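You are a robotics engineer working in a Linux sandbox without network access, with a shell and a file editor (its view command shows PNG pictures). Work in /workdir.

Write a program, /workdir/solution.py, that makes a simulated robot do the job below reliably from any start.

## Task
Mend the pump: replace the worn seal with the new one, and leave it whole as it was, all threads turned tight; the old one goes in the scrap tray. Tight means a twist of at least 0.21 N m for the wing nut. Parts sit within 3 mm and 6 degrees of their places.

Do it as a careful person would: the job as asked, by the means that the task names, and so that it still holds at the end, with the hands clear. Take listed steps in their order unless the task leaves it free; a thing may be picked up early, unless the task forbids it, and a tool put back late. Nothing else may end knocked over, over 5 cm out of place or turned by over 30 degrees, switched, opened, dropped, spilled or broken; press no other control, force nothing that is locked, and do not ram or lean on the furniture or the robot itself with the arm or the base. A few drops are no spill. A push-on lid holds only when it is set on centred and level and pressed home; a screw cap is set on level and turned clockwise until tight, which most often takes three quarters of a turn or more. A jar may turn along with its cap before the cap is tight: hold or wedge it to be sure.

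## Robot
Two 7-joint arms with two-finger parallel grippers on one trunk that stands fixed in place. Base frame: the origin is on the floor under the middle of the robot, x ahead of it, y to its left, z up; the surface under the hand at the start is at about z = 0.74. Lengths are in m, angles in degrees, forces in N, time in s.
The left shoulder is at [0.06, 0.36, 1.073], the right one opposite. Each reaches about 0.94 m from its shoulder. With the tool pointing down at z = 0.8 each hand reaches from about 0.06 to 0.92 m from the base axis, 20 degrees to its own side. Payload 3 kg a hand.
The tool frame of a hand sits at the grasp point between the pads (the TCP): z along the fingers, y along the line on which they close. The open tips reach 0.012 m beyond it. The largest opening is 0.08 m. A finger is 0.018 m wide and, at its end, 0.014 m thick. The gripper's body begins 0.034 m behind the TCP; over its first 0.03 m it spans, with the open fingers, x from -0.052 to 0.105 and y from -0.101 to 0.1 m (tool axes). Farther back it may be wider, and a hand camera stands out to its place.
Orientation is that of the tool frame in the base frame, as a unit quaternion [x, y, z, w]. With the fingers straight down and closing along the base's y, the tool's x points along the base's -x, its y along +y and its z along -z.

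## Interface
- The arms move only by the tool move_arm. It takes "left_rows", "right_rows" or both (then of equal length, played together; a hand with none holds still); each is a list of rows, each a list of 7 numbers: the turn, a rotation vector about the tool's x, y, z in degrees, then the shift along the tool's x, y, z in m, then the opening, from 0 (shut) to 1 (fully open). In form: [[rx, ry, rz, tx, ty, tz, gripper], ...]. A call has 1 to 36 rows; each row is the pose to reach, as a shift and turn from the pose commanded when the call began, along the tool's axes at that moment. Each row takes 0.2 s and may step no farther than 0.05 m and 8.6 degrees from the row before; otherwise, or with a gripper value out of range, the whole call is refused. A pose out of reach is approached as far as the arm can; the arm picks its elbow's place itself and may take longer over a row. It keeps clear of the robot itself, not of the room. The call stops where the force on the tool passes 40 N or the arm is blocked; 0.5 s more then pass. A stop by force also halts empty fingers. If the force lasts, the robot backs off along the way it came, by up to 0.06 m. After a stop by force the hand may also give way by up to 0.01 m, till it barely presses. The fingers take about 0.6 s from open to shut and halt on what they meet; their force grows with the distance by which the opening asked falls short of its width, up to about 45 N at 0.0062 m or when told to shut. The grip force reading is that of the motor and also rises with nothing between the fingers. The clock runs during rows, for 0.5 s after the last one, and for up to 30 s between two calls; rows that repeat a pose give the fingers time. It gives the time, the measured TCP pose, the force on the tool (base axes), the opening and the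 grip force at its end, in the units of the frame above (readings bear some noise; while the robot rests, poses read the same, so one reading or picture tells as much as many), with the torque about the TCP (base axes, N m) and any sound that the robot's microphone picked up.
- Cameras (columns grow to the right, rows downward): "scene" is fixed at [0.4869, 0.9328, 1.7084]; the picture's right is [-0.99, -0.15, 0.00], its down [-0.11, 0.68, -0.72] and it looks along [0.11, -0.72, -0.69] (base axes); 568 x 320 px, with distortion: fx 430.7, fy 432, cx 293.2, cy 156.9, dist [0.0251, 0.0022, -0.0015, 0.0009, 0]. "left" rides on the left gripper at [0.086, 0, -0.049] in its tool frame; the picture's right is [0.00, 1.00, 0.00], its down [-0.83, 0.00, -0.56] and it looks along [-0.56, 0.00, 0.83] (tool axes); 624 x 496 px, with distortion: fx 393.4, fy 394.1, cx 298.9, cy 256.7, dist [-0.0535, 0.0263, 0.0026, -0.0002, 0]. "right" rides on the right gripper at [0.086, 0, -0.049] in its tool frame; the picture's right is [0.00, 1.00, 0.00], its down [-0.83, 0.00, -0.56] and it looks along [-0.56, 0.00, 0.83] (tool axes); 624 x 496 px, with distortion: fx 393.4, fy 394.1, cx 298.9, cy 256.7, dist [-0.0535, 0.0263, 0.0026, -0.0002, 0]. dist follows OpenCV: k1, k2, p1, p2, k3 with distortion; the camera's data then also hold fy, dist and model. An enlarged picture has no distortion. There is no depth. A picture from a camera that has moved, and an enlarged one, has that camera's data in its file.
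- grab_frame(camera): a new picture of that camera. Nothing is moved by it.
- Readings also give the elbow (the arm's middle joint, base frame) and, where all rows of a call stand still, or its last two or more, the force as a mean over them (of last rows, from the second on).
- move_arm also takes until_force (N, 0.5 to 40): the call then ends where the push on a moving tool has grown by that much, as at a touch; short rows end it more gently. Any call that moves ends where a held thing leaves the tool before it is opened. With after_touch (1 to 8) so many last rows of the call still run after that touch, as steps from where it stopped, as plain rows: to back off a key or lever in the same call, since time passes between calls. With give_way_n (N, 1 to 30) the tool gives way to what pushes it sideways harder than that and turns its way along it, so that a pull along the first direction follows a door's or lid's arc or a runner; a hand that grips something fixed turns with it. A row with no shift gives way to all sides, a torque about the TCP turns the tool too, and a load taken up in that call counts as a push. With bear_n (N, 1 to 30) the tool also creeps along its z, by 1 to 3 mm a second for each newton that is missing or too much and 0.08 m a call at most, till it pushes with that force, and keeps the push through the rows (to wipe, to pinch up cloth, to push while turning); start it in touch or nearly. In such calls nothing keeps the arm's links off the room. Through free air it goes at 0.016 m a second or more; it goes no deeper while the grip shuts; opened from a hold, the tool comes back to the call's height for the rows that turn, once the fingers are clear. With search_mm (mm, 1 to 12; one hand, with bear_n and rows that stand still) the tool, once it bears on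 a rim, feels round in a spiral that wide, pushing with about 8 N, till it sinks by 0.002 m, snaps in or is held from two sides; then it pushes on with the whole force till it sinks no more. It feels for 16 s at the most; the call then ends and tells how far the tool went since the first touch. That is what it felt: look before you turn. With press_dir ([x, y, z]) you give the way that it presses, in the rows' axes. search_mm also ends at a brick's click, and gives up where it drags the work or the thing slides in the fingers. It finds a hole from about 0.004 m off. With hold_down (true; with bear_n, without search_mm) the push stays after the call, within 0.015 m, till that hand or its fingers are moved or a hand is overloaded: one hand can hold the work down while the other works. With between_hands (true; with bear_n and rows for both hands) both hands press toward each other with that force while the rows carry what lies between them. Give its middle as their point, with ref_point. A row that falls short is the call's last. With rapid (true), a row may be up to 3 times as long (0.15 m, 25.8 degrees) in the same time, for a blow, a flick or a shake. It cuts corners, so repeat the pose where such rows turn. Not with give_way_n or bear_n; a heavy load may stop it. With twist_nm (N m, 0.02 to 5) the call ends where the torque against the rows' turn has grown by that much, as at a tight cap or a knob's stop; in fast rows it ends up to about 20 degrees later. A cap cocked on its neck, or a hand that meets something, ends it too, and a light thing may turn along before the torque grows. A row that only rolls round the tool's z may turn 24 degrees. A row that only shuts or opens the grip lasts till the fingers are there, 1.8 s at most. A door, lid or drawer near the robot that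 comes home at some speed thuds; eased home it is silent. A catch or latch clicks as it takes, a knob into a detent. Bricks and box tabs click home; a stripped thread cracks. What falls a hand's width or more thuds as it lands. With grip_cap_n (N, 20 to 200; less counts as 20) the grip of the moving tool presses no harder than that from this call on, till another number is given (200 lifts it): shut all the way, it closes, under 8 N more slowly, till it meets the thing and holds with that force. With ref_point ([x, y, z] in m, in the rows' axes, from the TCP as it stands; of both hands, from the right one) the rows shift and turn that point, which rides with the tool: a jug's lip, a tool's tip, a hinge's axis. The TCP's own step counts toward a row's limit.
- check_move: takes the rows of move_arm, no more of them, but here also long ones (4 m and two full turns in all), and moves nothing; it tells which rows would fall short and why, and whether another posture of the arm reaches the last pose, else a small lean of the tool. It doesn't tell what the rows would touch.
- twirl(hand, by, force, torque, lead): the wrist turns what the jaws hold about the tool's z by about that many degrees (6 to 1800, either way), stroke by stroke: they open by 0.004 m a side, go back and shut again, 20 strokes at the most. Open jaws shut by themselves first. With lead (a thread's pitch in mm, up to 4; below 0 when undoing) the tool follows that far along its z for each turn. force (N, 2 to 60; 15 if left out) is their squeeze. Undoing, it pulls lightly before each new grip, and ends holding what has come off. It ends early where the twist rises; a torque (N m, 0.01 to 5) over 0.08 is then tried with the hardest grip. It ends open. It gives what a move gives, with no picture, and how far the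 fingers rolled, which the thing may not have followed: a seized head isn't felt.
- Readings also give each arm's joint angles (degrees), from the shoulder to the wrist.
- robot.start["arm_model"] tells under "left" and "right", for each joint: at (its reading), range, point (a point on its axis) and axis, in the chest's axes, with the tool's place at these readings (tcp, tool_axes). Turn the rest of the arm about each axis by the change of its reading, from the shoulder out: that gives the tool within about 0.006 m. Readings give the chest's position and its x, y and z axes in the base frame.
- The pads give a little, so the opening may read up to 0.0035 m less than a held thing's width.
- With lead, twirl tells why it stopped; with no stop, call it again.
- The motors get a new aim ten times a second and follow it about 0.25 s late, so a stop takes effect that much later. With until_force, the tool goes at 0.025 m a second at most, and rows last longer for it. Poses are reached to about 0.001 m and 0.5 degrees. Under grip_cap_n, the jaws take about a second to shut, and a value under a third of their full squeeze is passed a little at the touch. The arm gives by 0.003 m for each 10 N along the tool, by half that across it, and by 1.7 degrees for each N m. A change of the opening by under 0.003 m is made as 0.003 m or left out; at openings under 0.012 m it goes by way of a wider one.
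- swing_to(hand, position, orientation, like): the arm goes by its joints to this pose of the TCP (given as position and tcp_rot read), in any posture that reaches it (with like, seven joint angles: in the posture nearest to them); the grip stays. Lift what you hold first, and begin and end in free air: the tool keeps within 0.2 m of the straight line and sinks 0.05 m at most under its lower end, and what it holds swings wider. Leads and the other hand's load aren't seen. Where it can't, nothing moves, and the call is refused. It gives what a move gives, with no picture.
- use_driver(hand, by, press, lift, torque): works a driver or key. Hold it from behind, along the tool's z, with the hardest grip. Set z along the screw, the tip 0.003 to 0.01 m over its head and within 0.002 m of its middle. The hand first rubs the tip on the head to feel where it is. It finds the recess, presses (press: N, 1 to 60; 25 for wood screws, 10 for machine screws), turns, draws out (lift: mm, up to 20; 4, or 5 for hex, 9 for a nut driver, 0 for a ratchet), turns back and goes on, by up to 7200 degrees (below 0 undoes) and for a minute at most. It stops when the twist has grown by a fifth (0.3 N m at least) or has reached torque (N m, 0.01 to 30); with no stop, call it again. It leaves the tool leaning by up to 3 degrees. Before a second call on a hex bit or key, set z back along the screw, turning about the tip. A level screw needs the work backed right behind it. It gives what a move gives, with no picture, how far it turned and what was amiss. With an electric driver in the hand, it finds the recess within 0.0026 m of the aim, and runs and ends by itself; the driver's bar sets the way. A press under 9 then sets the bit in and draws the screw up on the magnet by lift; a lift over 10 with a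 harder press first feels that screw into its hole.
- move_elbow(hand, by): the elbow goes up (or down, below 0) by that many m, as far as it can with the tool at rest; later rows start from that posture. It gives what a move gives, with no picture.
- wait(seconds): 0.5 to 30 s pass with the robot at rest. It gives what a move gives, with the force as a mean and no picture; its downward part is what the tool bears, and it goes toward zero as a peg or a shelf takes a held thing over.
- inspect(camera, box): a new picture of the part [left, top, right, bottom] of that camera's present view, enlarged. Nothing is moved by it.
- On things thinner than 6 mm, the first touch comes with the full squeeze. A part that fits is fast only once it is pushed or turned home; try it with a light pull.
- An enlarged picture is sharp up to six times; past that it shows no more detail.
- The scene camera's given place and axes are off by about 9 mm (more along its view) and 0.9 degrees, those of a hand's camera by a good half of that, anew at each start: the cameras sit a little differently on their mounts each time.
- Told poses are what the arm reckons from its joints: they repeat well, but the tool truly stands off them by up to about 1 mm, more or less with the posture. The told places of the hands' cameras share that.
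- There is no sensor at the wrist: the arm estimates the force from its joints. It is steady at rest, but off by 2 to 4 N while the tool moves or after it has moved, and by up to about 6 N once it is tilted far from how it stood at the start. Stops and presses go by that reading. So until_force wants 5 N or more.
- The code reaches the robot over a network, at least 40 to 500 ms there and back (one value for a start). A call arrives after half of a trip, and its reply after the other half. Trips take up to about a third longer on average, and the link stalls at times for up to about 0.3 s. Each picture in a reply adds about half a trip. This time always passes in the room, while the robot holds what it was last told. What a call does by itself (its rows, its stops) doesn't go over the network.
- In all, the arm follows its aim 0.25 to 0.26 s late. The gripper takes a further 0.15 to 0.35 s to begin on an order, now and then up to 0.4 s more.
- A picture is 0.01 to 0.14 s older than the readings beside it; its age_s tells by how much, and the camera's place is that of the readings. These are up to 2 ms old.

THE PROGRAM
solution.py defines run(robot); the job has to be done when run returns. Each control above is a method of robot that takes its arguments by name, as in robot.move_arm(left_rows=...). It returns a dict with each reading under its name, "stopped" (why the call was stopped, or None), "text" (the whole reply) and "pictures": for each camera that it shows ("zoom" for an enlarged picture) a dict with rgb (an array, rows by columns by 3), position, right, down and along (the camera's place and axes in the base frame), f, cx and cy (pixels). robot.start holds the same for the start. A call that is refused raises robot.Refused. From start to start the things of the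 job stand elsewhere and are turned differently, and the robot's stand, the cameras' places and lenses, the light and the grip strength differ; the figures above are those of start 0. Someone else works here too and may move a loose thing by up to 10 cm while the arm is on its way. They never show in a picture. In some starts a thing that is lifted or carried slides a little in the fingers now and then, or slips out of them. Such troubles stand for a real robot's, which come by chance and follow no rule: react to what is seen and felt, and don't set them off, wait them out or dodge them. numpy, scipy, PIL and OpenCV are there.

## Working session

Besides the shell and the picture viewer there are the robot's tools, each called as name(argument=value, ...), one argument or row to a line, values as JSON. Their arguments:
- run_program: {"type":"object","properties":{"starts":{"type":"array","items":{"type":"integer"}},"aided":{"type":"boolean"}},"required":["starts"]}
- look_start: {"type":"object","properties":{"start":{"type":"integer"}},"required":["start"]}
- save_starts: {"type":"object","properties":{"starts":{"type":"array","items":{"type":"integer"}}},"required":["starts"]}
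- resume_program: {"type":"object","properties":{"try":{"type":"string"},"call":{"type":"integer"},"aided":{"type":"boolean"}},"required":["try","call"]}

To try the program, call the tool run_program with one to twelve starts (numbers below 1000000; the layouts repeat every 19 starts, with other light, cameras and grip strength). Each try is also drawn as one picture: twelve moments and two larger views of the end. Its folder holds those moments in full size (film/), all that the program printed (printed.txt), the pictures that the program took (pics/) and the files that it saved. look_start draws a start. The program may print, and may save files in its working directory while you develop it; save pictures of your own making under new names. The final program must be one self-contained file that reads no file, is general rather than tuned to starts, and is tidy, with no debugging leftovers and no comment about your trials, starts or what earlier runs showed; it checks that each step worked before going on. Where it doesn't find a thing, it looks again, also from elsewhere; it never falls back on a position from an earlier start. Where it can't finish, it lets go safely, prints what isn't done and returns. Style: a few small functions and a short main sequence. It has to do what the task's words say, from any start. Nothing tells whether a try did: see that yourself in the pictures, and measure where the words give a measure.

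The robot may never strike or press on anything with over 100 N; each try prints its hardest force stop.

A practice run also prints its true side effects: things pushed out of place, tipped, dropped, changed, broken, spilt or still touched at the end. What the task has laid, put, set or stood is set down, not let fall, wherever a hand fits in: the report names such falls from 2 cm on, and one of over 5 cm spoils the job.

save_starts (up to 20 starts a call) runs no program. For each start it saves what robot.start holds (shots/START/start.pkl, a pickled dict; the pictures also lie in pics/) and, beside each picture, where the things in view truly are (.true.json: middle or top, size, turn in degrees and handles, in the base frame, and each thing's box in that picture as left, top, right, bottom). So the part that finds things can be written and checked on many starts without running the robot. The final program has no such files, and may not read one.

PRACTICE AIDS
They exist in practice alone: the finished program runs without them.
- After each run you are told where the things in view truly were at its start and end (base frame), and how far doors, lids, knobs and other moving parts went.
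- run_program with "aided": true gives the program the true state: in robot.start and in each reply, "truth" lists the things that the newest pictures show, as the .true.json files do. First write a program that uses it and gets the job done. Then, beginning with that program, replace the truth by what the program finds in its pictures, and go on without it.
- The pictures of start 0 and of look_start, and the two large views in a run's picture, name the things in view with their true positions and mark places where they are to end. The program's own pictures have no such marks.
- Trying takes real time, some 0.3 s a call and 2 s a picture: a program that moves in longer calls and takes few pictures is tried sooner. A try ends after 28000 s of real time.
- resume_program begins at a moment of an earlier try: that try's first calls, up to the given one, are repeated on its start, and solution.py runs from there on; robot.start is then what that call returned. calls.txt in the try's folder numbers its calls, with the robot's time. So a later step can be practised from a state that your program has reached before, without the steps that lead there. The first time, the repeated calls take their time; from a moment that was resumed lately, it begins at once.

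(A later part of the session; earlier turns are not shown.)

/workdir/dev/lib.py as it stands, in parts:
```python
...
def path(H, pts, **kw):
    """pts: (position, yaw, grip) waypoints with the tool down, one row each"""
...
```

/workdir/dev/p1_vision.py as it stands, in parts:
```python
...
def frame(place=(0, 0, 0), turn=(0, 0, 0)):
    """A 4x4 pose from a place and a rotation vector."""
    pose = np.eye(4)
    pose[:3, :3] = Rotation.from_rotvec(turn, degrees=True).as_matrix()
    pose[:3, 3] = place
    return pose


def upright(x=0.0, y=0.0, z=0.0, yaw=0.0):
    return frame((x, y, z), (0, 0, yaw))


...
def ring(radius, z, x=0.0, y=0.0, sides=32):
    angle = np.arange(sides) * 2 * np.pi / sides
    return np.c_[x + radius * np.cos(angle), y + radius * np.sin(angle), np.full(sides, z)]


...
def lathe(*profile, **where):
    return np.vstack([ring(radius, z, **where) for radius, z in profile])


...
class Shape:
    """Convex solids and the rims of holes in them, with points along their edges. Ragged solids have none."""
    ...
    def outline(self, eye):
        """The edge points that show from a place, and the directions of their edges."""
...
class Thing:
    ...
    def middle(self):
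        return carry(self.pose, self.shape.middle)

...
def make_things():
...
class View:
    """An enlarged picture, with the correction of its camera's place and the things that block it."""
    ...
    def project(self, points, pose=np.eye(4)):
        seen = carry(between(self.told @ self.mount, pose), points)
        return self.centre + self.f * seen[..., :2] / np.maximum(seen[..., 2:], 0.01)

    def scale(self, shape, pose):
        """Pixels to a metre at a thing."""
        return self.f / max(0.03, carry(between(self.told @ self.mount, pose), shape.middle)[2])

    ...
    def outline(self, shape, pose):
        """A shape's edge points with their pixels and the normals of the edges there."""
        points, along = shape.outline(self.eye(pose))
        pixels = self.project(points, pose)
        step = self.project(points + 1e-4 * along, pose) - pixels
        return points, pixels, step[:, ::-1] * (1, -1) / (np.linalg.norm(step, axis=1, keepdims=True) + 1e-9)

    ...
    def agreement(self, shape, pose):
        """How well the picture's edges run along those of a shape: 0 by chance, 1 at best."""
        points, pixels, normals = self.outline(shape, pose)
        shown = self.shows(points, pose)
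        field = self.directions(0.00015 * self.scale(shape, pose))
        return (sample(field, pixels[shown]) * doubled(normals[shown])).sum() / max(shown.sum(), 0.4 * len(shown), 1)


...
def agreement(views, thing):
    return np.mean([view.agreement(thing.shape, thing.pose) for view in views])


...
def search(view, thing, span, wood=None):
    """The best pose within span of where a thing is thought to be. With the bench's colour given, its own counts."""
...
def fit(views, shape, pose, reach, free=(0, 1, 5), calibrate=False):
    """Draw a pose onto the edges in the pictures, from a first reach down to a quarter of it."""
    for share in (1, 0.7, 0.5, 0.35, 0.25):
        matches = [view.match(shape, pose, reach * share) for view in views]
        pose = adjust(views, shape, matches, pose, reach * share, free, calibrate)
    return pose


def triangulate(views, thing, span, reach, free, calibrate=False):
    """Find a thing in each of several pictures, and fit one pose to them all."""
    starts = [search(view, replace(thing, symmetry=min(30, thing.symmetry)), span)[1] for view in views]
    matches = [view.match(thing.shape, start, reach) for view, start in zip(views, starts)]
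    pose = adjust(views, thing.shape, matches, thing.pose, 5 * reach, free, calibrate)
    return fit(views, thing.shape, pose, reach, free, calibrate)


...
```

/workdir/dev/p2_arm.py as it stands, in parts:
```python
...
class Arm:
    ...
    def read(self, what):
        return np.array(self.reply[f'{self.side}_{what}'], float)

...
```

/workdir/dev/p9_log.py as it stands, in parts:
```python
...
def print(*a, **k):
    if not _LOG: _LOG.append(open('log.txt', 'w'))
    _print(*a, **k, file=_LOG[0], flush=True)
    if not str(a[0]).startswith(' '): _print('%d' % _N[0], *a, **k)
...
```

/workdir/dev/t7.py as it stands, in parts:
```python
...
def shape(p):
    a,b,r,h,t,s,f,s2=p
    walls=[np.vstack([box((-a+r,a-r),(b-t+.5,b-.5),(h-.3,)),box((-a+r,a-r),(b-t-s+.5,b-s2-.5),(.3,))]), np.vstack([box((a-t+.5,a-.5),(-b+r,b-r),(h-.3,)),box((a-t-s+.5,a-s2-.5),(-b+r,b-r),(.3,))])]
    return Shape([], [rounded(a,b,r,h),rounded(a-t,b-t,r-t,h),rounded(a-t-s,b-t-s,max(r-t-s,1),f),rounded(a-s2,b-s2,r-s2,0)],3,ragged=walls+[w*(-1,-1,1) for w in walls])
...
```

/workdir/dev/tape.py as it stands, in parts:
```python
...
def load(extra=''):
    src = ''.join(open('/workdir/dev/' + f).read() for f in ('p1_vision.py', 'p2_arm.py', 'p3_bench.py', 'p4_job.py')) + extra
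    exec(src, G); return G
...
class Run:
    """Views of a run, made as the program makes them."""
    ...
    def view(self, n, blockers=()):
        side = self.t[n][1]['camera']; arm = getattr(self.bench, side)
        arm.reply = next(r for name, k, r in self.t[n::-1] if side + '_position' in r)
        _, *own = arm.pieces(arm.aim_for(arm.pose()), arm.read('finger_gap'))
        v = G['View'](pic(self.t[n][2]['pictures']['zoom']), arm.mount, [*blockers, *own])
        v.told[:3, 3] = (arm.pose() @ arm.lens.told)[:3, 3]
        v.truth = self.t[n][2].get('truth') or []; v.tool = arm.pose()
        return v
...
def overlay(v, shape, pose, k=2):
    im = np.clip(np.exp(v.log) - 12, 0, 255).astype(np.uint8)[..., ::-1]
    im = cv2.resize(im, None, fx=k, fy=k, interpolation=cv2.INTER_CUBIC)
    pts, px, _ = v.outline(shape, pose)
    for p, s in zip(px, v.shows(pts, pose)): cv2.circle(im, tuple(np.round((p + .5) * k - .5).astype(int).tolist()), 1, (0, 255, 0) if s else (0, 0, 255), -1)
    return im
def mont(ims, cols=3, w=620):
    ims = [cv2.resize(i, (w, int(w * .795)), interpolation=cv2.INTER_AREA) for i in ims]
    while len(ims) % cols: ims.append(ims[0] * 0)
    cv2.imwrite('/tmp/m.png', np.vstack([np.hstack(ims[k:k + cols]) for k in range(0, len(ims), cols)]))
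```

View /tmp/m.png

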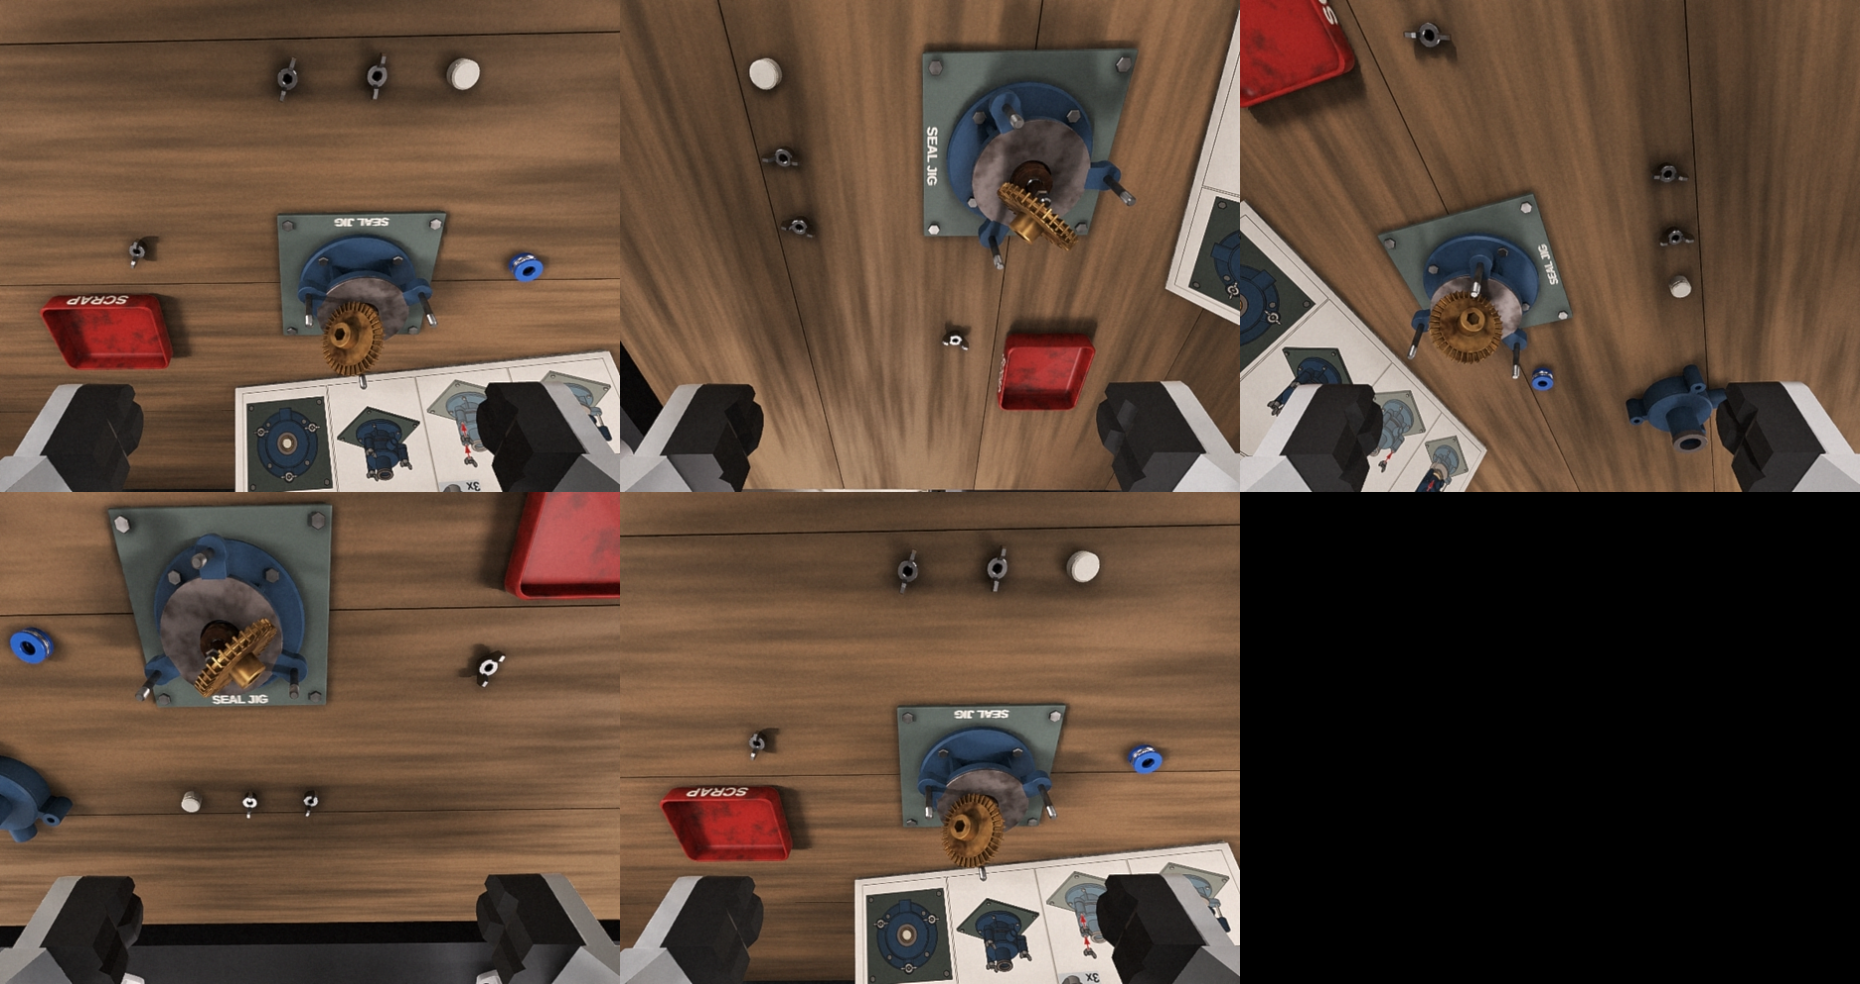

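```bash
cd /workdir/runs; for d in 03[3-9]_* 04[0-3]_*; do f=$d/log.txt; [ -f $f ] || continue; python3 - $f <<'EOF'
import sys,re
L=open(sys.argv[1]).read().split('\n'); out=[]
for i,l in enumerate(L):
    m=re.search(r'Trying again: the (.*) left the fingers',l)
    if m and not any('inject' in x for x in L[max(0,i-6):i]):
        prev=[x for x in L[max(0,i-4):i] if 'gap' in x]
        p=re.search(r'[lr] (\S+) n\d+ (\[.*?\])',prev[0]) if prev else None
        fnd=next((x for x in L[i:] if x.startswith('found')),'')
        out.append('   %s | %s %s | %s'%(m[1],p and p[1],p and p[2],fnd[:70]))
if out: print(sys.argv[1][:-8]); print('\n'.join(out))
EOF
done; ls -d 03[3-9]_* 04[0-3]_* | wc -l
```

```text
037_start0
   impeller | lower<take [0.4156 0.2393 0.7611] | found impeller [460. 226. 749.] tilt 0 in 16 calls TRUE [0.46, 0.226, 
   impeller | lower<take [0.4602 0.226  0.7616] | found impeller [511. 196. 749.] tilt 0 in 25 calls TRUE [0.511, 0.195,
039_start12
   new seal | lower<take [ 0.6071 -0.1752  0.7579] | found new seal [ 562. -162.  747.] tilt 0 in 6 calls TRUE [0.561, -0.1
040_start388
   impeller | lower<take [0.7256 0.0093 0.8241] | found impeller [724.  10. 813.] tilt 0 in 25 calls TRUE [0.725, 0.01, 
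040_start389
   worn seal | lower<take [0.6251 0.1109 0.8058] | found worn seal [625. 110. 795.] tilt 1 in 5 calls TRUE [0.625, 0.11, 
040_start390
   wing nut 3 | unscrew<remove [0.7761 0.0594 0.8368] | found wing nut 3 [706. 223. 745.] tilt 89 in 11 calls TRUE [0.706, 0.2
   wing nut 1 | lower<take [0.7031 0.0137 0.8316] | found wing nut 1 [703.  13. 825.] tilt 1 in 54 calls TRUE [0.703, 0.01
   wing nut 1 | grip<take [0.702  0.0129 0.8317] | found wing nut 1 [703.  13. 825.] tilt 1 in 57 calls TRUE [0.703, 0.01
   wing nut 1 | lower<take [0.704  0.0133 0.8317] | found wing nut 1 [703.  13. 825.] tilt 1 in 54 calls TRUE [0.703, 0.01
   wing nut 1 | lower<take [0.7034 0.0137 0.8316] | found wing nut 1 [776.  60. 826.] tilt 1 in 52 calls TRUE [0.776, 0.06
   wing nut 1 | lower<take [0.7761 0.0591 0.8315] | found wing nut 1 [776.  60. 826.] tilt 0 in 29 calls TRUE [0.776, 0.06
   wing nut 1 | lower<take [0.7755 0.0595 0.8322] | 
040_start392
   wing nut 1 | unscrew<remove [0.6537 0.0562 0.8382] | found wing nut 1 [543.  54. 749.] tilt 0 in 22 calls TRUE [0.543, 0.05
   impeller | prise_off<remove [0.676  0.0104 0.8459] | found impeller [502. 149. 749.] tilt 0 in 11 calls TRUE [0.502, 0.149,
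041_start12
   worn seal | lift<pull_off [0.6744 0.0106 0.8562] | found worn seal [500.  -3. 747.] tilt 0 in 12 calls TRUE [0.5, -0.003,
043_start12
   impeller | travel<set_down [0.6253 0.1108 0.8562] | 
043_start7
   wing nut 1 | comes_along<unscrew [0.7038 0.1547 0.8432] | found wing nut 1 [565. 149. 748.] tilt 0 in 23 calls TRUE [0.565, 0.15
   retainer | pick<fetch [0.5118 0.2589 0.7813] | found retainer [526. 264. 747.] tilt 179 in 14 calls TRUE [0.526, 0.26
68
```

```bash
cd /workdir/dev; grep -h "confirm retainer" ../runs/043_start7/log.txt | cut -c1-150 | awk 'NR%2==1{a=$0} NR%2==0{print a; print $0}' | head -40; python3 - <<'EOF'
from tape import *; globals().update(load())
R=Run('043_start7')
ims=[]
for n in (455,500,542,591,638,738):
    m=re.findall(r' %d confirm retainer \[(.*?)\]'%n,R.log)[0]
    v=R.view(n); c=v.project(np.array(m.split(),float)).astype(int)
    im=cv2.imdecode(R.t[n][2]['pictures']['zoom']['rgb'],1)[...,::-1]
    ims.append(im[max(0,c[1]-120):c[1]+120,max(0,c[0]-150):c[0]+150])
mont(ims,3,400)
EOF
```

```text
    220 confirm retainer [0.5287 0.2194 0.7532] yaw -6.8 tilt 172 [0.58 0.63] 
    220 confirm retainer [0.5299 0.2207 0.7405] yaw -3.0 tilt 6 [0.44 0.48] 
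    245 confirm retainer [0.518  0.2217 0.7491] yaw 133.1 tilt 85 [0.62 0.37] TRUE [0.522, 0.227, 0.749] yaw 145.0 tilt 86
    245 confirm retainer [0.5264 0.2298 0.7502] yaw 134.0 tilt 94 [0.47 0.52] TRUE [0.522, 0.227, 0.749] yaw 145.0 tilt 86
    455 confirm retainer [0.5274 0.2262 0.7413] yaw -112.9 tilt 0 [0.78 0.45] TRUE [0.527, 0.228, 0.747] yaw -38.0 tilt 0
    455 confirm retainer [0.5273 0.2261 0.7522] yaw -111.1 tilt 179 [0.52 0.72] TRUE [0.527, 0.228, 0.747] yaw -38.0 tilt 0
    476 confirm retainer [0.5276 0.2756 0.7544] yaw 148.5 tilt 179 [0.84 0.76] TRUE [0.528, 0.278, 0.746] yaw 113.0 tilt 180
    476 confirm retainer [0.5276 0.2757 0.7427] yaw 149.2 tilt 0 [0.72 0.69] TRUE [0.528, 0.278, 0.746] yaw 113.0 tilt 180
    500 confirm retainer [0.5199 0.2791 0.7491] yaw 137.1 tilt 85 [0.62 0.41] TRUE [0.524, 0.285, 0.749] yaw -44.0 tilt 86
    500 confirm retainer [0.5278 0.2878 0.7502] yaw 137.8 tilt 95 [0.49 0.56] TRUE [0.524, 0.285, 0.749] yaw -44.0 tilt 86
    520 confirm retainer [0.5279 0.2681 0.7527] yaw 68.1 tilt 179 [0.56 0.78] TRUE [0.528, 0.269, 0.746] yaw -85.0 tilt 180
    520 confirm retainer [0.5279 0.2682 0.7424] yaw 68.9 tilt 1 [0.73 0.48] TRUE [0.528, 0.269, 0.746] yaw -85.0 tilt 180
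    542 confirm retainer [0.517  0.2617 0.7503] yaw 125.6 tilt 92 [0.64 0.6 ] TRUE [0.522, 0.267, 0.749] yaw 125.0 tilt 90
    542 confirm retainer [0.5268 0.2685 0.7504] yaw 124.8 tilt 92 [0.7  0.65] TRUE [0.522, 0.267, 0.749] yaw 125.0 tilt 90
    566 confirm retainer [0.5263 0.2634 0.7534] yaw 103.7 tilt 179 [0.69 0.77] TRUE [0.526, 0.265, 0.746] yaw 128.0 tilt 180
    566 confirm retainer [0.5263 0.2636 0.7424] yaw 103.1 tilt 1 [0.74 0.52] TRUE [0.526, 0.265, 0.746] yaw 128.0 tilt 180
    591 confirm retainer [0.5195 0.2597 0.7497] yaw 132.1 tilt 89 [0.62 0.49] TRUE [0.524, 0.265, 0.749] yaw -48.0 tilt 90
    591 confirm retainer [0.5283 0.2676 0.7499] yaw 132.2 tilt 91 [0.61 0.6 ] TRUE [0.524, 0.265, 0.749] yaw -48.0 tilt 90
    613 confirm retainer [0.5243 0.2479 0.7527] yaw 68.9 tilt 179 [0.73 0.78] 
    613 confirm retainer [0.5243 0.248  0.7408] yaw 68.8 tilt 1 [0.57 0.73] 
    638 confirm retainer [0.5188 0.2403 0.7498] yaw 131.2 tilt 89 [0.63 0.49] TRUE [0.523, 0.246, 0.749] yaw 131.0 tilt 90
    638 confirm retainer [0.5277 0.2481 0.75  ] yaw 130.8 tilt 91 [0.64 0.6 ] TRUE [0.523, 0.246, 0.749] yaw 131.0 tilt 90
    661 confirm retainer [0.5238 0.2279 0.754 ] yaw 69.6 tilt 179 [0.86 0.76] TRUE [0.524, 0.23, 0.746] yaw 126.0 tilt 180
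    661 confirm retainer [0.5239 0.2281 0.7421] yaw 68.0 tilt 1 [0.72 0.72] TRUE [0.524, 0.23, 0.746] yaw 126.0 tilt 180
    687 confirm retainer [0.5349 0.239  0.7537] yaw -52.5 tilt 179 [0.77 0.78] TRUE [0.535, 0.241, 0.746] yaw 28.0 tilt 180
    687 confirm retainer [0.535  0.2391 0.7424] yaw -52.8 tilt 0 [0.73 0.57] TRUE [0.535, 0.241, 0.746] yaw 28.0 tilt 180
    711 confirm retainer [0.5151 0.2442 0.7493] yaw 126.9 tilt 85 [0.63 0.26] TRUE [0.52, 0.249, 0.749] yaw -51.0 tilt 86
    711 confirm retainer [0.5244 0.251  0.7503] yaw 126.0 tilt 95 [0.38 0.49] TRUE [0.52, 0.249, 0.749] yaw -51.0 tilt 86
    713 confirm retainer [0.5152 0.2443 0.7494] yaw 126.3 tilt 85 [0.62 0.73] TRUE [0.52, 0.249, 0.749] yaw -51.0 tilt 86
    713 confirm retainer [0.5248 0.2515 0.7505] yaw 127.5 tilt 97 [0.65 0.62] TRUE [0.52, 0.249, 0.749] yaw -51.0 tilt 86
    738 confirm retainer [0.527  0.2475 0.743 ] yaw 66.6 tilt 0 [0.77 0.31] TRUE [0.528, 0.249, 0.747] yaw -83.0 tilt 0
    738 confirm retainer [0.527  0.2474 0.7529] yaw 67.3 tilt 179 [0.4  0.71] TRUE [0.528, 0.249, 0.747] yaw -83.0 tilt 0
    766 confirm retainer [0.5338 0.2508 0.7502] yaw -46.9 tilt 90 [0.68 0.42] TRUE [0.529, 0.248, 0.749] yaw 134.0 tilt 90
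    766 confirm retainer [0.525  0.2426 0.7505] yaw -47.0 tilt 93 [0.6 0.4] TRUE [0.529, 0.248, 0.749] yaw 134.0 tilt 90
    778 confirm retainer [0.5338 0.2514 0.7497] yaw -47.2 tilt 90 [0.68 0.37] TRUE [0.529, 0.248, 0.749] yaw 134.0 tilt 90
    778 confirm retainer [0.5249 0.2431 0.75  ] yaw -46.8 tilt 93 [0.59 0.39] TRUE [0.529, 0.248, 0.749] yaw 134.0 tilt 90
    804 confirm retainer [0.5278 0.2466 0.7405] yaw -111.6 tilt 1 [0.69 0.81] TRUE [0.528, 0.248, 0.747] yaw 80.0 tilt 0
    804 confirm retainer [0.5278 0.2464 0.7524] yaw -111.4 tilt 179 [0.64 0.72] TRUE [0.528, 0.248, 0.747] yaw 80.0 tilt 0
```

View /tmp/m.png

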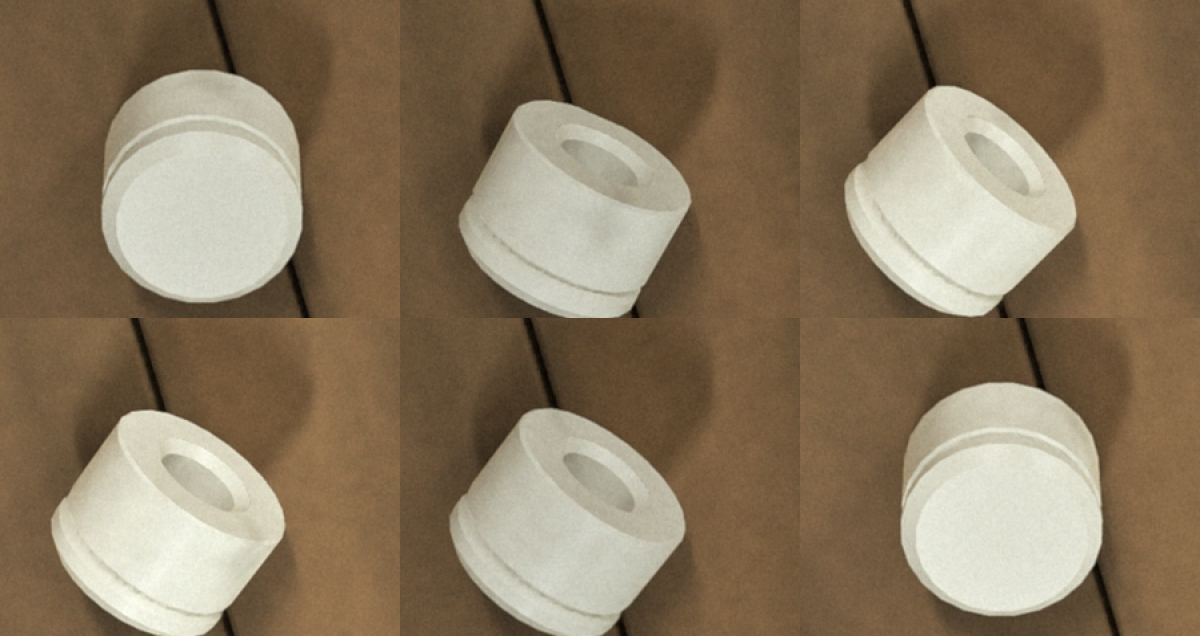

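```bash
cd /workdir/dev; cat > t_ends.py <<'EOF'
from tape import *; globals().update(load())
import glob,os,sys,pickle
cases=[]
for d in sorted(glob.glob('/workdir/runs/04[0-3]_*')):
    run=os.path.basename(d); log=open(d+'/log.txt').read()
    ms=list(re.finditer(r'(\d+) confirm (retainer|\w+ seal) \[(.*?)\] yaw (\S+) tilt (\S+) \[(.*?)\] ?(?:TRUE (\[.*?\]) yaw (\S+) tilt (\S+))?',log))
    if not ms: continue
    R=Run(run); done=set()
    for m in ms:
        n=int(m[1])
        if n in done or not m[7]: continue
        done.add(n); c=np.array(eval(m[7]))
        if np.linalg.norm(c-np.array(m[3].split(),float))>.015: continue
        k=n-1
        while R.t[k][0]!='inspect' or R.t[k-1][0]!='inspect': k-=1
        best=None
        while R.t[k][0]=='inspect':
            v=R.view(k); e=np.linalg.norm(v.project(c)-np.array(v.log.shape[1::-1])/2)+1e5/v.f
            if best is None or e<best[0]: best=(e,v)
            k-=1
        vs=[best[1],R.view(n)]
        cases.append(dict(run=run,n=n,name=m[2],c=c,yaw=float(m[8]),tilt=float(m[9]),views=[dict(told=v.told,mount=v.mount,f=v.f,centre=v.centre,log=v.log.astype(np.float16)) for v in vs],p=np.array(m[3].split(),float),pyaw=float(m[4]),ptilt=float(m[5])))
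pickle.dump(cases,open('/tmp/ends.pkl','wb'))
print(len(cases)); 
for c in cases:
    if 40<c['tilt']<140: print(c['run'],c['n'],c['name'],c['yaw'],c['tilt'],c['pyaw'],c['p']-c['c'])
EOF
python3 t_ends.py
```

```text
95
041_start11 199 retainer -77.0 90.0 -77.5 [0.006  0.0015 0.0002]
041_start18 293 worn seal -36.0 90.0 144.0 [-0.003  -0.0056  0.0006]
041_start18 324 new seal 127.0 90.0 -53.2 [0.0073 0.0054 0.0004]
041_start5 441 new seal 96.0 90.0 -84.3 [0.0077 0.0018 0.0006]
041_start5 476 new seal 70.0 90.0 -108.9 [ 0.0079 -0.0014  0.0004]
041_start7 532 worn seal -49.0 90.0 131.9 [-0.006  -0.006   0.0002]
041_start7 612 new seal 98.0 90.0 -82.4 [ 0.0073 -0.0014  0.0022]
041_start7 641 new seal 70.0 90.0 -109.4 [ 0.0061 -0.0043  0.0022]
041_start7 672 new seal -161.0 90.0 19.0 [-0.0023  0.0057  0.0004]
041_start7 826 retainer -135.0 86.0 -147.5 [ 0.0029 -0.008   0.0021]
041_start7 857 retainer 160.0 90.0 159.4 [-0.0021 -0.0073 -0.0002]
041_start8 2158 retainer -166.0 86.0 -175.9 [ 0.0002 -0.0072  0.0006]
041_start8 2182 retainer 158.0 90.0 -21.8 [0.0024 0.0049 0.0007]
043_start11 283 worn seal 160.0 90.0 161.8 [-0.0024 -0.0083  0.0012]
043_start11 319 worn seal -100.0 90.0 -102.6 [ 0.0079 -0.0018  0.0021]
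043_start414 414 new seal -15.0 90.0 -15.2 [0.0023 0.0081 0.0007]
043_start7 245 retainer 145.0 86.0 133.1 [-4.0e-03 -5.3e-03  1.0e-04]
043_start7 500 retainer -44.0 86.0 137.1 [-4.1e-03 -5.9e-03  1.0e-04]
043_start7 542 retainer 125.0 90.0 125.6 [-0.005  -0.0053  0.0013]
043_start7 591 retainer -48.0 90.0 132.1 [-0.0045 -0.0053  0.0007]
043_start7 638 retainer 131.0 90.0 131.2 [-0.0042 -0.0057  0.0008]
043_start7 711 retainer -51.0 86.0 126.9 [-0.0049 -0.0048  0.0003]
043_start7 713 retainer -51.0 86.0 126.3 [-0.0048 -0.0047  0.0004]
043_start7 766 retainer 134.0 90.0 -46.9 [0.0048 0.0028 0.0012]
043_start7 778 retainer 134.0 90.0 -47.2 [0.0048 0.0034 0.0007]
```

```bash
cd /workdir/dev; cat > t_ends2.py <<'EOF'
from tape import *; globals().update(load())
import pickle,sys
cases=pickle.load(open('/tmp/ends.pkl','rb')); T=make_things()
RET2=Shape([lathe((9, 0), (9, 11.9), (7.6, 13))], [ring(4.5, 0), ring(3.3,0), ring(9.01, 9.6)])
def mk(d):
    v=View.__new__(View); v.__dict__.update(d); v.log=d['log'].astype(np.float32); v.blockers=[]; return v
def ev(views,shape,pose,refit):
    s=0
    for v in views:
        p=fit([v],shape,pose,0.001,(0,1)) if refit else pose
        s+=v.agreement(shape,p)*len(v.outline(shape,p)[0])
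    return s
ims=[]
for c in cases:
    lying=40<c['tilt']<140
    if c['name']!='retainer' and not lying and c['n']%3: continue
    th=T[c['name']]; vs=[mk(d) for d in c['views']]; h=th.shape.middle[2]
    if lying:
        a=np.radians(c['pyaw']-90); R=upright(yaw=c['pyaw'])@frame(turn=(90,0,0))
    else: R=frame(turn=(c['tilt'],0,0))
    p=frame(c['c'])@R@upright(z=-h); out=[]
    for shape in ([th.shape,RET2] if c['name']=='retainer' else [th.shape]):
        t=replace(th,shape=shape)
        ps=[triangulate(vs,replace(t,pose=q),.012,shape.radius/12,range(6)) for q in (p,p@frame((0,0,2*h),(180,0,0)))]
        a=[agreement(vs,replace(t,pose=q)) for q in ps]; e=[ev(vs,shape,q,1) for q in ps]
        out.append('mean %+.2f (%.2f) sum %+.2f'%(a[0]-a[1],max(a),(e[0]-e[1])/max(e)))
    print(c['run'],c['n'],c['name'],c['tilt'],' | '.join(out),flush=True)
    if lying:
        q=ps[int(e[1]>e[0])]; row=[]
        for v in vs:
            im=overlay(v,shape,q,1); x,y=v.project(c['c']).astype(int); r=int(v.scale(shape,q)*.018)
            im=cv2.copyMakeBorder(im,r,r,r,r,0)[y:y+2*r,x:x+2*r]; row.append(cv2.resize(im,(180,180),interpolation=cv2.INTER_AREA))
        im=np.hstack(row); cv2.putText(im,'%s %d'%(c['run'][2:],c['n']),(2,14),0,.5,(255,255,0)); ims.append(im)
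while len(ims)%5: ims.append(ims[0]*0)
cv2.imwrite('/tmp/m.png',np.vstack([np.hstack(ims[k:k+5]) for k in range(0,len(ims),5)]))
EOF
python3 t_ends2.py
```

```text
040_start387 195 new seal 0.0 mean +0.21 (0.89) sum -0.02
040_start390 224 retainer 0.0 mean +0.08 (0.79) sum +0.10 | mean +0.22 (0.76) sum +0.17
041_start11 199 retainer 90.0 mean +0.16 (0.71) sum +0.07 | mean +0.22 (0.63) sum +0.11
041_start11 230 retainer 0.0 mean +0.07 (0.80) sum +0.09 | mean +0.22 (0.78) sum +0.16
041_start11 693 worn seal 180.0 mean -0.08 (0.30) sum -0.02
041_start11 756 worn seal 180.0 mean +0.00 (0.28) sum +0.24
041_start11 957 worn seal 180.0 mean +0.04 (0.24) sum +0.22
041_start11 1026 worn seal 180.0 mean -0.03 (0.23) sum +0.23
041_start11 1086 worn seal 180.0 mean +0.00 (0.24) sum +0.19
041_start11 1146 worn seal 180.0 mean +0.01 (0.21) sum +0.28
041_start11 1224 worn seal 180.0 mean -0.05 (0.26) sum +0.06
041_start18 293 worn seal 90.0 mean +0.11 (0.57) sum +0.32
041_start18 324 new seal 90.0 mean +0.29 (0.79) sum +0.32
041_start18 393 new seal 0.0 mean +0.25 (0.83) sum +0.14
041_start18 464 retainer 0.0 mean +0.07 (0.78) sum +0.10 | mean +0.17 (0.74) sum +0.13
041_start18 511 retainer 0.0 mean +0.04 (0.66) sum +0.05 | mean +0.11 (0.63) sum +0.08
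041_start5 405 new seal 0.0 mean +0.23 (0.81) sum +0.06
041_start5 441 new seal 90.0 mean -0.09 (0.69) sum -0.26
041_start5 476 new seal 90.0 mean -0.15 (0.71) sum -0.30
041_start7 198 retainer 0.0 mean +0.10 (0.79) sum +0.12 | mean +0.22 (0.76) sum +0.18
041_start7 532 worn seal 90.0 mean +0.18 (0.56) sum +0.29
041_start7 612 new seal 90.0 mean -0.11 (0.70) sum -0.26
041_start7 641 new seal 90.0 mean -0.27 (0.78) sum -0.42
041_start7 672 new seal 90.0 mean +0.22 (0.75) sum +0.29
041_start7 699 new seal 0.0 mean +0.29 (0.89) sum +0.09
041_start7 826 retainer 86.0 mean +0.19 (0.57) sum +0.45 | mean +0.07 (0.47) sum +0.28
041_start7 857 retainer 90.0 mean +0.05 (0.51) sum +0.25 | mean +0.06 (0.45) sum +0.34
041_start7 885 retainer 0.0 mean +0.06 (0.70) sum +0.10 | mean +0.16 (0.68) sum +0.16
041_start8 1596 new seal 0.0 mean +0.18 (0.84) sum -0.05
041_start8 1743 new seal 0.0 mean +0.18 (0.79) sum +0.01
041_start8 2117 retainer 0.0 mean +0.09 (0.81) sum +0.11 | mean +0.20 (0.76) sum +0.14
041_start8 2158 retainer 86.0 mean +0.10 (0.68) sum +0.36 | mean +0.16 (0.62) sum +0.41
041_start8 2182 retainer 90.0 mean -0.07 (0.62) sum -0.28 | mean -0.05 (0.51) sum -0.34
041_start8 2208 retainer 0.0 mean +0.10 (0.83) sum +0.12 | mean +0.24 (0.80) sum +0.18
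043_start11 191 retainer 0.0 mean +0.10 (0.82) sum +0.12 | mean +0.23 (0.78) sum +0.18
043_start11 283 worn seal 90.0 mean -0.09 (0.58) sum -0.15
043_start11 319 worn seal 90.0 mean -0.12 (0.57) sum -0.27
043_start412 256 retainer 0.0 mean +0.10 (0.67) sum +0.14 | mean +0.22 (0.66) sum +0.24
043_start414 150 retainer 0.0 mean +0.09 (0.80) sum +0.12 | mean +0.23 (0.77) sum +0.17
043_start414 256 retainer 0.0 mean +0.08 (0.80) sum +0.10 | mean +0.21 (0.76) sum +0.15
043_start414 333 worn seal 0.0 mean +0.20 (0.69) sum +0.06
043_start414 387 new seal 0.0 mean +0.22 (0.80) sum +0.14
043_start414 414 new seal 90.0 mean -0.08 (0.65) sum -0.24
043_start7 245 retainer 86.0 mean +0.01 (0.50) sum +0.29 | mean +0.02 (0.40) sum +0.36
043_start7 330 new seal 0.0 mean +0.17 (0.73) sum -0.00
043_start7 455 retainer 0.0 mean -0.00 (0.62) sum +0.10 | mean +0.15 (0.66) sum +0.15
043_start7 476 retainer 180.0 mean +0.10 (0.80) sum +0.11 | mean +0.01 (0.63) sum +0.18
043_start7 500 retainer 86.0 mean -0.01 (0.53) sum +0.30 | mean +0.02 (0.42) sum +0.33
043_start7 520 retainer 180.0 mean +0.06 (0.67) sum +0.09 | mean +0.02 (0.59) sum +0.08
043_start7 542 retainer 90.0 mean -0.06 (0.67) sum +0.13 | mean -0.06 (0.56) sum +0.18
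043_start7 566 retainer 180.0 mean +0.10 (0.73) sum +0.08 | mean +0.06 (0.63) sum +0.14
043_start7 591 retainer 90.0 mean -0.04 (0.60) sum +0.22 | mean -0.04 (0.51) sum +0.26
043_start7 638 retainer 90.0 mean -0.07 (0.62) sum +0.21 | mean -0.05 (0.53) sum +0.28
043_start7 661 retainer 180.0 mean +0.09 (0.81) sum +0.10 | mean +0.01 (0.64) sum +0.17
043_start7 687 retainer 180.0 mean +0.11 (0.77) sum +0.10 | mean +0.02 (0.61) sum +0.18
043_start7 711 retainer 86.0 mean -0.01 (0.43) sum +0.28 | mean -0.02 (0.37) sum +0.33
043_start7 713 retainer 86.0 mean +0.04 (0.67) sum +0.08 | mean +0.08 (0.59) sum +0.14
043_start7 738 retainer 0.0 mean -0.01 (0.55) sum +0.17 | mean +0.07 (0.56) sum +0.23
043_start7 766 retainer 90.0 mean +0.06 (0.56) sum -0.06 | mean +0.15 (0.55) sum -0.01
043_start7 778 retainer 90.0 mean +0.04 (0.52) sum -0.06 | mean +0.13 (0.51) sum -0.02
043_start7 804 retainer 0.0 mean +0.07 (0.75) sum +0.11 | mean +0.18 (0.72) sum +0.16
043_start8 360 new seal 0.0 mean +0.22 (0.88) sum +0.01
043_start8 503 retainer 0.0 mean +0.07 (0.75) sum +0.11 | mean +0.18 (0.73) sum +0.15
043_start8 541 retainer 0.0 mean +0.09 (0.82) sum +0.11 | mean +0.21 (0.78) sum +0.16
```

View /tmp/m.png

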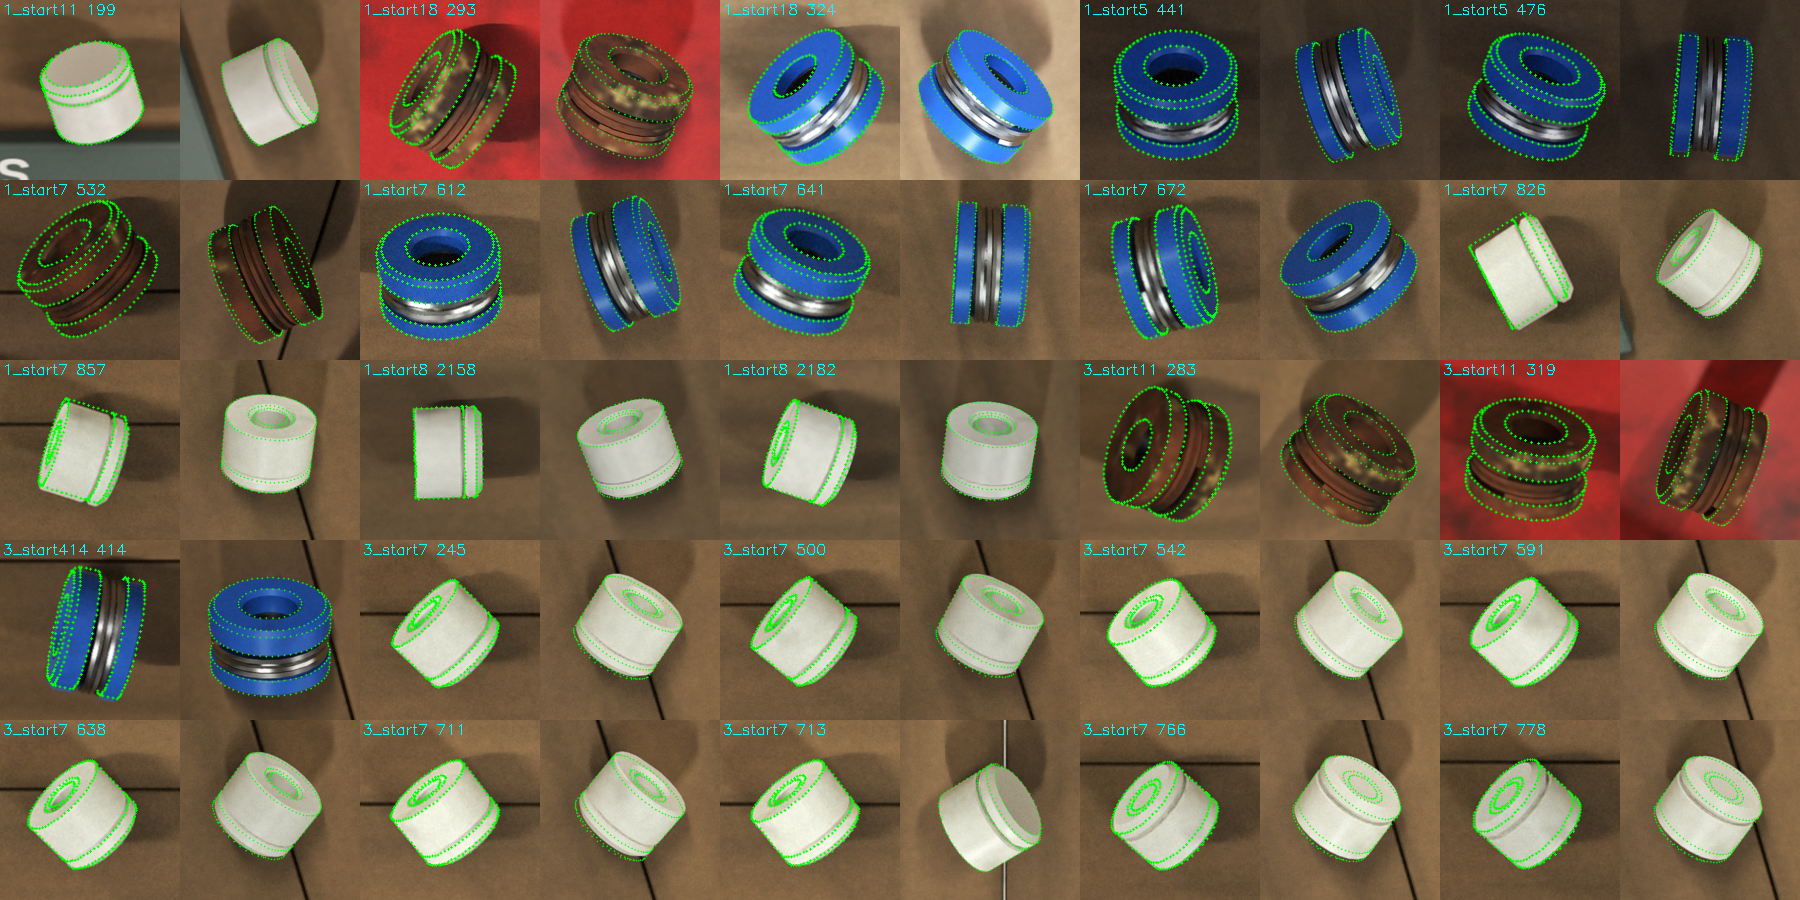

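```bash
cd /workdir/dev; cat > t_ends3.py <<'EOF'
from tape import *; globals().update(load())
import pickle,sys
cases=[c for c in pickle.load(open('/tmp/ends.pkl','rb')) if c['name']=='retainer']; th=make_things()['retainer']
body=[lathe((9, 0), (9, 11.9), (7.6, 13))]
def mk(d):
    v=View.__new__(View); v.__dict__.update(d); v.log=d['log'].astype(np.float32); v.blockers=[]; return v
for c in cases:
    c['vs']=[mk(d) for d in c['views']]; h=.0065
    R=upright(yaw=c['pyaw'])@frame(turn=(90,0,0)) if 40<c['tilt']<140 else frame(turn=(c['tilt'],0,0))
    p=frame(c['c'])@R@upright(z=-h); ps=[p,p@frame((0,0,2*h),(180,0,0))]
    if c['n']==2182: ps=ps[::-1]
    c['ps']=[triangulate(c['vs'],replace(th,pose=q),.012,th.shape.radius/12,range(6)) for q in ps]
    c['own']=[[fit([v],th.shape,q,.001,(0,1)) for v in c['vs']] for q in c['ps']]
# which rings show, on the right hypothesis
for name,rings in [('bore %.1f'%r,[ring(r,0)]) for r in (3.2,3.5,3.8,4.1,4.4,4.7)]+[('groove %.1f'%z,[ring(9.02,z)]) for z in (8.4,8.7,9,9.3,9.6,9.9,10.2,10.5)]:
    s=Shape([],rings,ragged=body); out=[]
    for k in (0,1):
        a=[v.agreement(s,p) for c in cases for v,p in zip(c['vs'],c['own'][k]) if len(v.outline(s,p)[0])>5]
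        out.append('%.2f'%np.mean(a))
    print(name,*out)
pickle.dump([{k:c[k] for k in('run','n','ps','own','tilt','views')} for c in cases],open('/tmp/ends3.pkl','wb'))
EOF
python3 t_ends3.py
```

```text
bore 3.2 0.06 0.02
bore 3.5 0.10 0.02
bore 3.8 0.16 0.02
bore 4.1 0.21 0.02
bore 4.4 0.23 0.02
bore 4.7 0.30 0.03
groove 8.4 0.50 0.21
groove 8.7 0.61 0.21
groove 9.0 0.55 0.22
groove 9.3 0.45 0.22
groove 9.6 0.45 0.24
groove 9.9 0.51 0.26
groove 10.2 0.52 0.29
groove 10.5 0.46 0.34
```

```bash
cd /workdir/dev; cat > t_ends4.py <<'EOF'
from tape import *; globals().update(load())
import pickle,sys
cases=pickle.load(open('/tmp/ends3.pkl','rb')); th=make_things()['retainer']
body=[lathe((9, 0), (9, 11.9), (7.6, 13))]
def mk(d):
    v=View.__new__(View); v.__dict__.update(d); v.log=d['log'].astype(np.float32); v.blockers=[]; return v
for c in cases: c['vs']=[mk(d) for d in c['views']]
for r in (4.7,5.0,5.3):
    s=Shape([],[ring(r,0)],ragged=body); print(r,np.mean([v.agreement(s,p) for c in cases for v,p in zip(c['vs'],c['own'][0]) if len(v.outline(s,p)[0])>5]))
for name,rings in [('old',[ring(3.7,0)]),('4.8+groove',[ring(4.8,0),ring(9,8.7)])]:
    s=Shape(body,rings); t=replace(th,shape=s); M={0:[],1:[]}; A=[]
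    for c in cases:
        ps=[triangulate(c['vs'],replace(t,pose=q),.012,s.radius/12,range(6)) for q in c['ps']]
        A.append(agreement(c['vs'],replace(t,pose=ps[0])))
        for refit in (0,1):
            z=[sum(v.agreement(s,fit([v],s,q,.001,(0,1)) if refit else q)*len(v.outline(s,q)[0])**.5 for v in c['vs']) for q in ps]
            M[refit].append((z[0]-z[1])/max(z))
    print(name,'agreement',np.sort(A).round(2)[:10],np.mean(A).round(2))
    for k in M: print('   refit',k,np.sort(M[k]).round(2)[:12],np.mean(M[k]).round(2))
EOF
python3 t_ends4.py
```

```text
4.7 0.29850338361266876
5.0 0.34694966608026845
5.3 0.22593730287840275
old agreement [0.45 0.49 0.51 0.51 0.52 0.54 0.56 0.56 0.57 0.57] 0.68
   refit 0 [-0.04 -0.01  0.    0.01  0.02  0.02  0.05  0.05  0.07  0.08  0.08  0.09] 0.1
   refit 1 [0.02 0.04 0.05 0.07 0.07 0.08 0.09 0.09 0.1  0.1  0.1  0.1 ] 0.12
4.8+groove agreement [0.45 0.46 0.51 0.52 0.53 0.54 0.56 0.56 0.57 0.58] 0.66
   refit 0 [-0.02  0.09  0.1   0.11  0.11  0.11  0.12  0.13  0.13  0.15  0.15  0.15] 0.19
   refit 1 [0.08 0.08 0.13 0.14 0.15 0.15 0.16 0.16 0.17 0.17 0.18 0.19] 0.22
```

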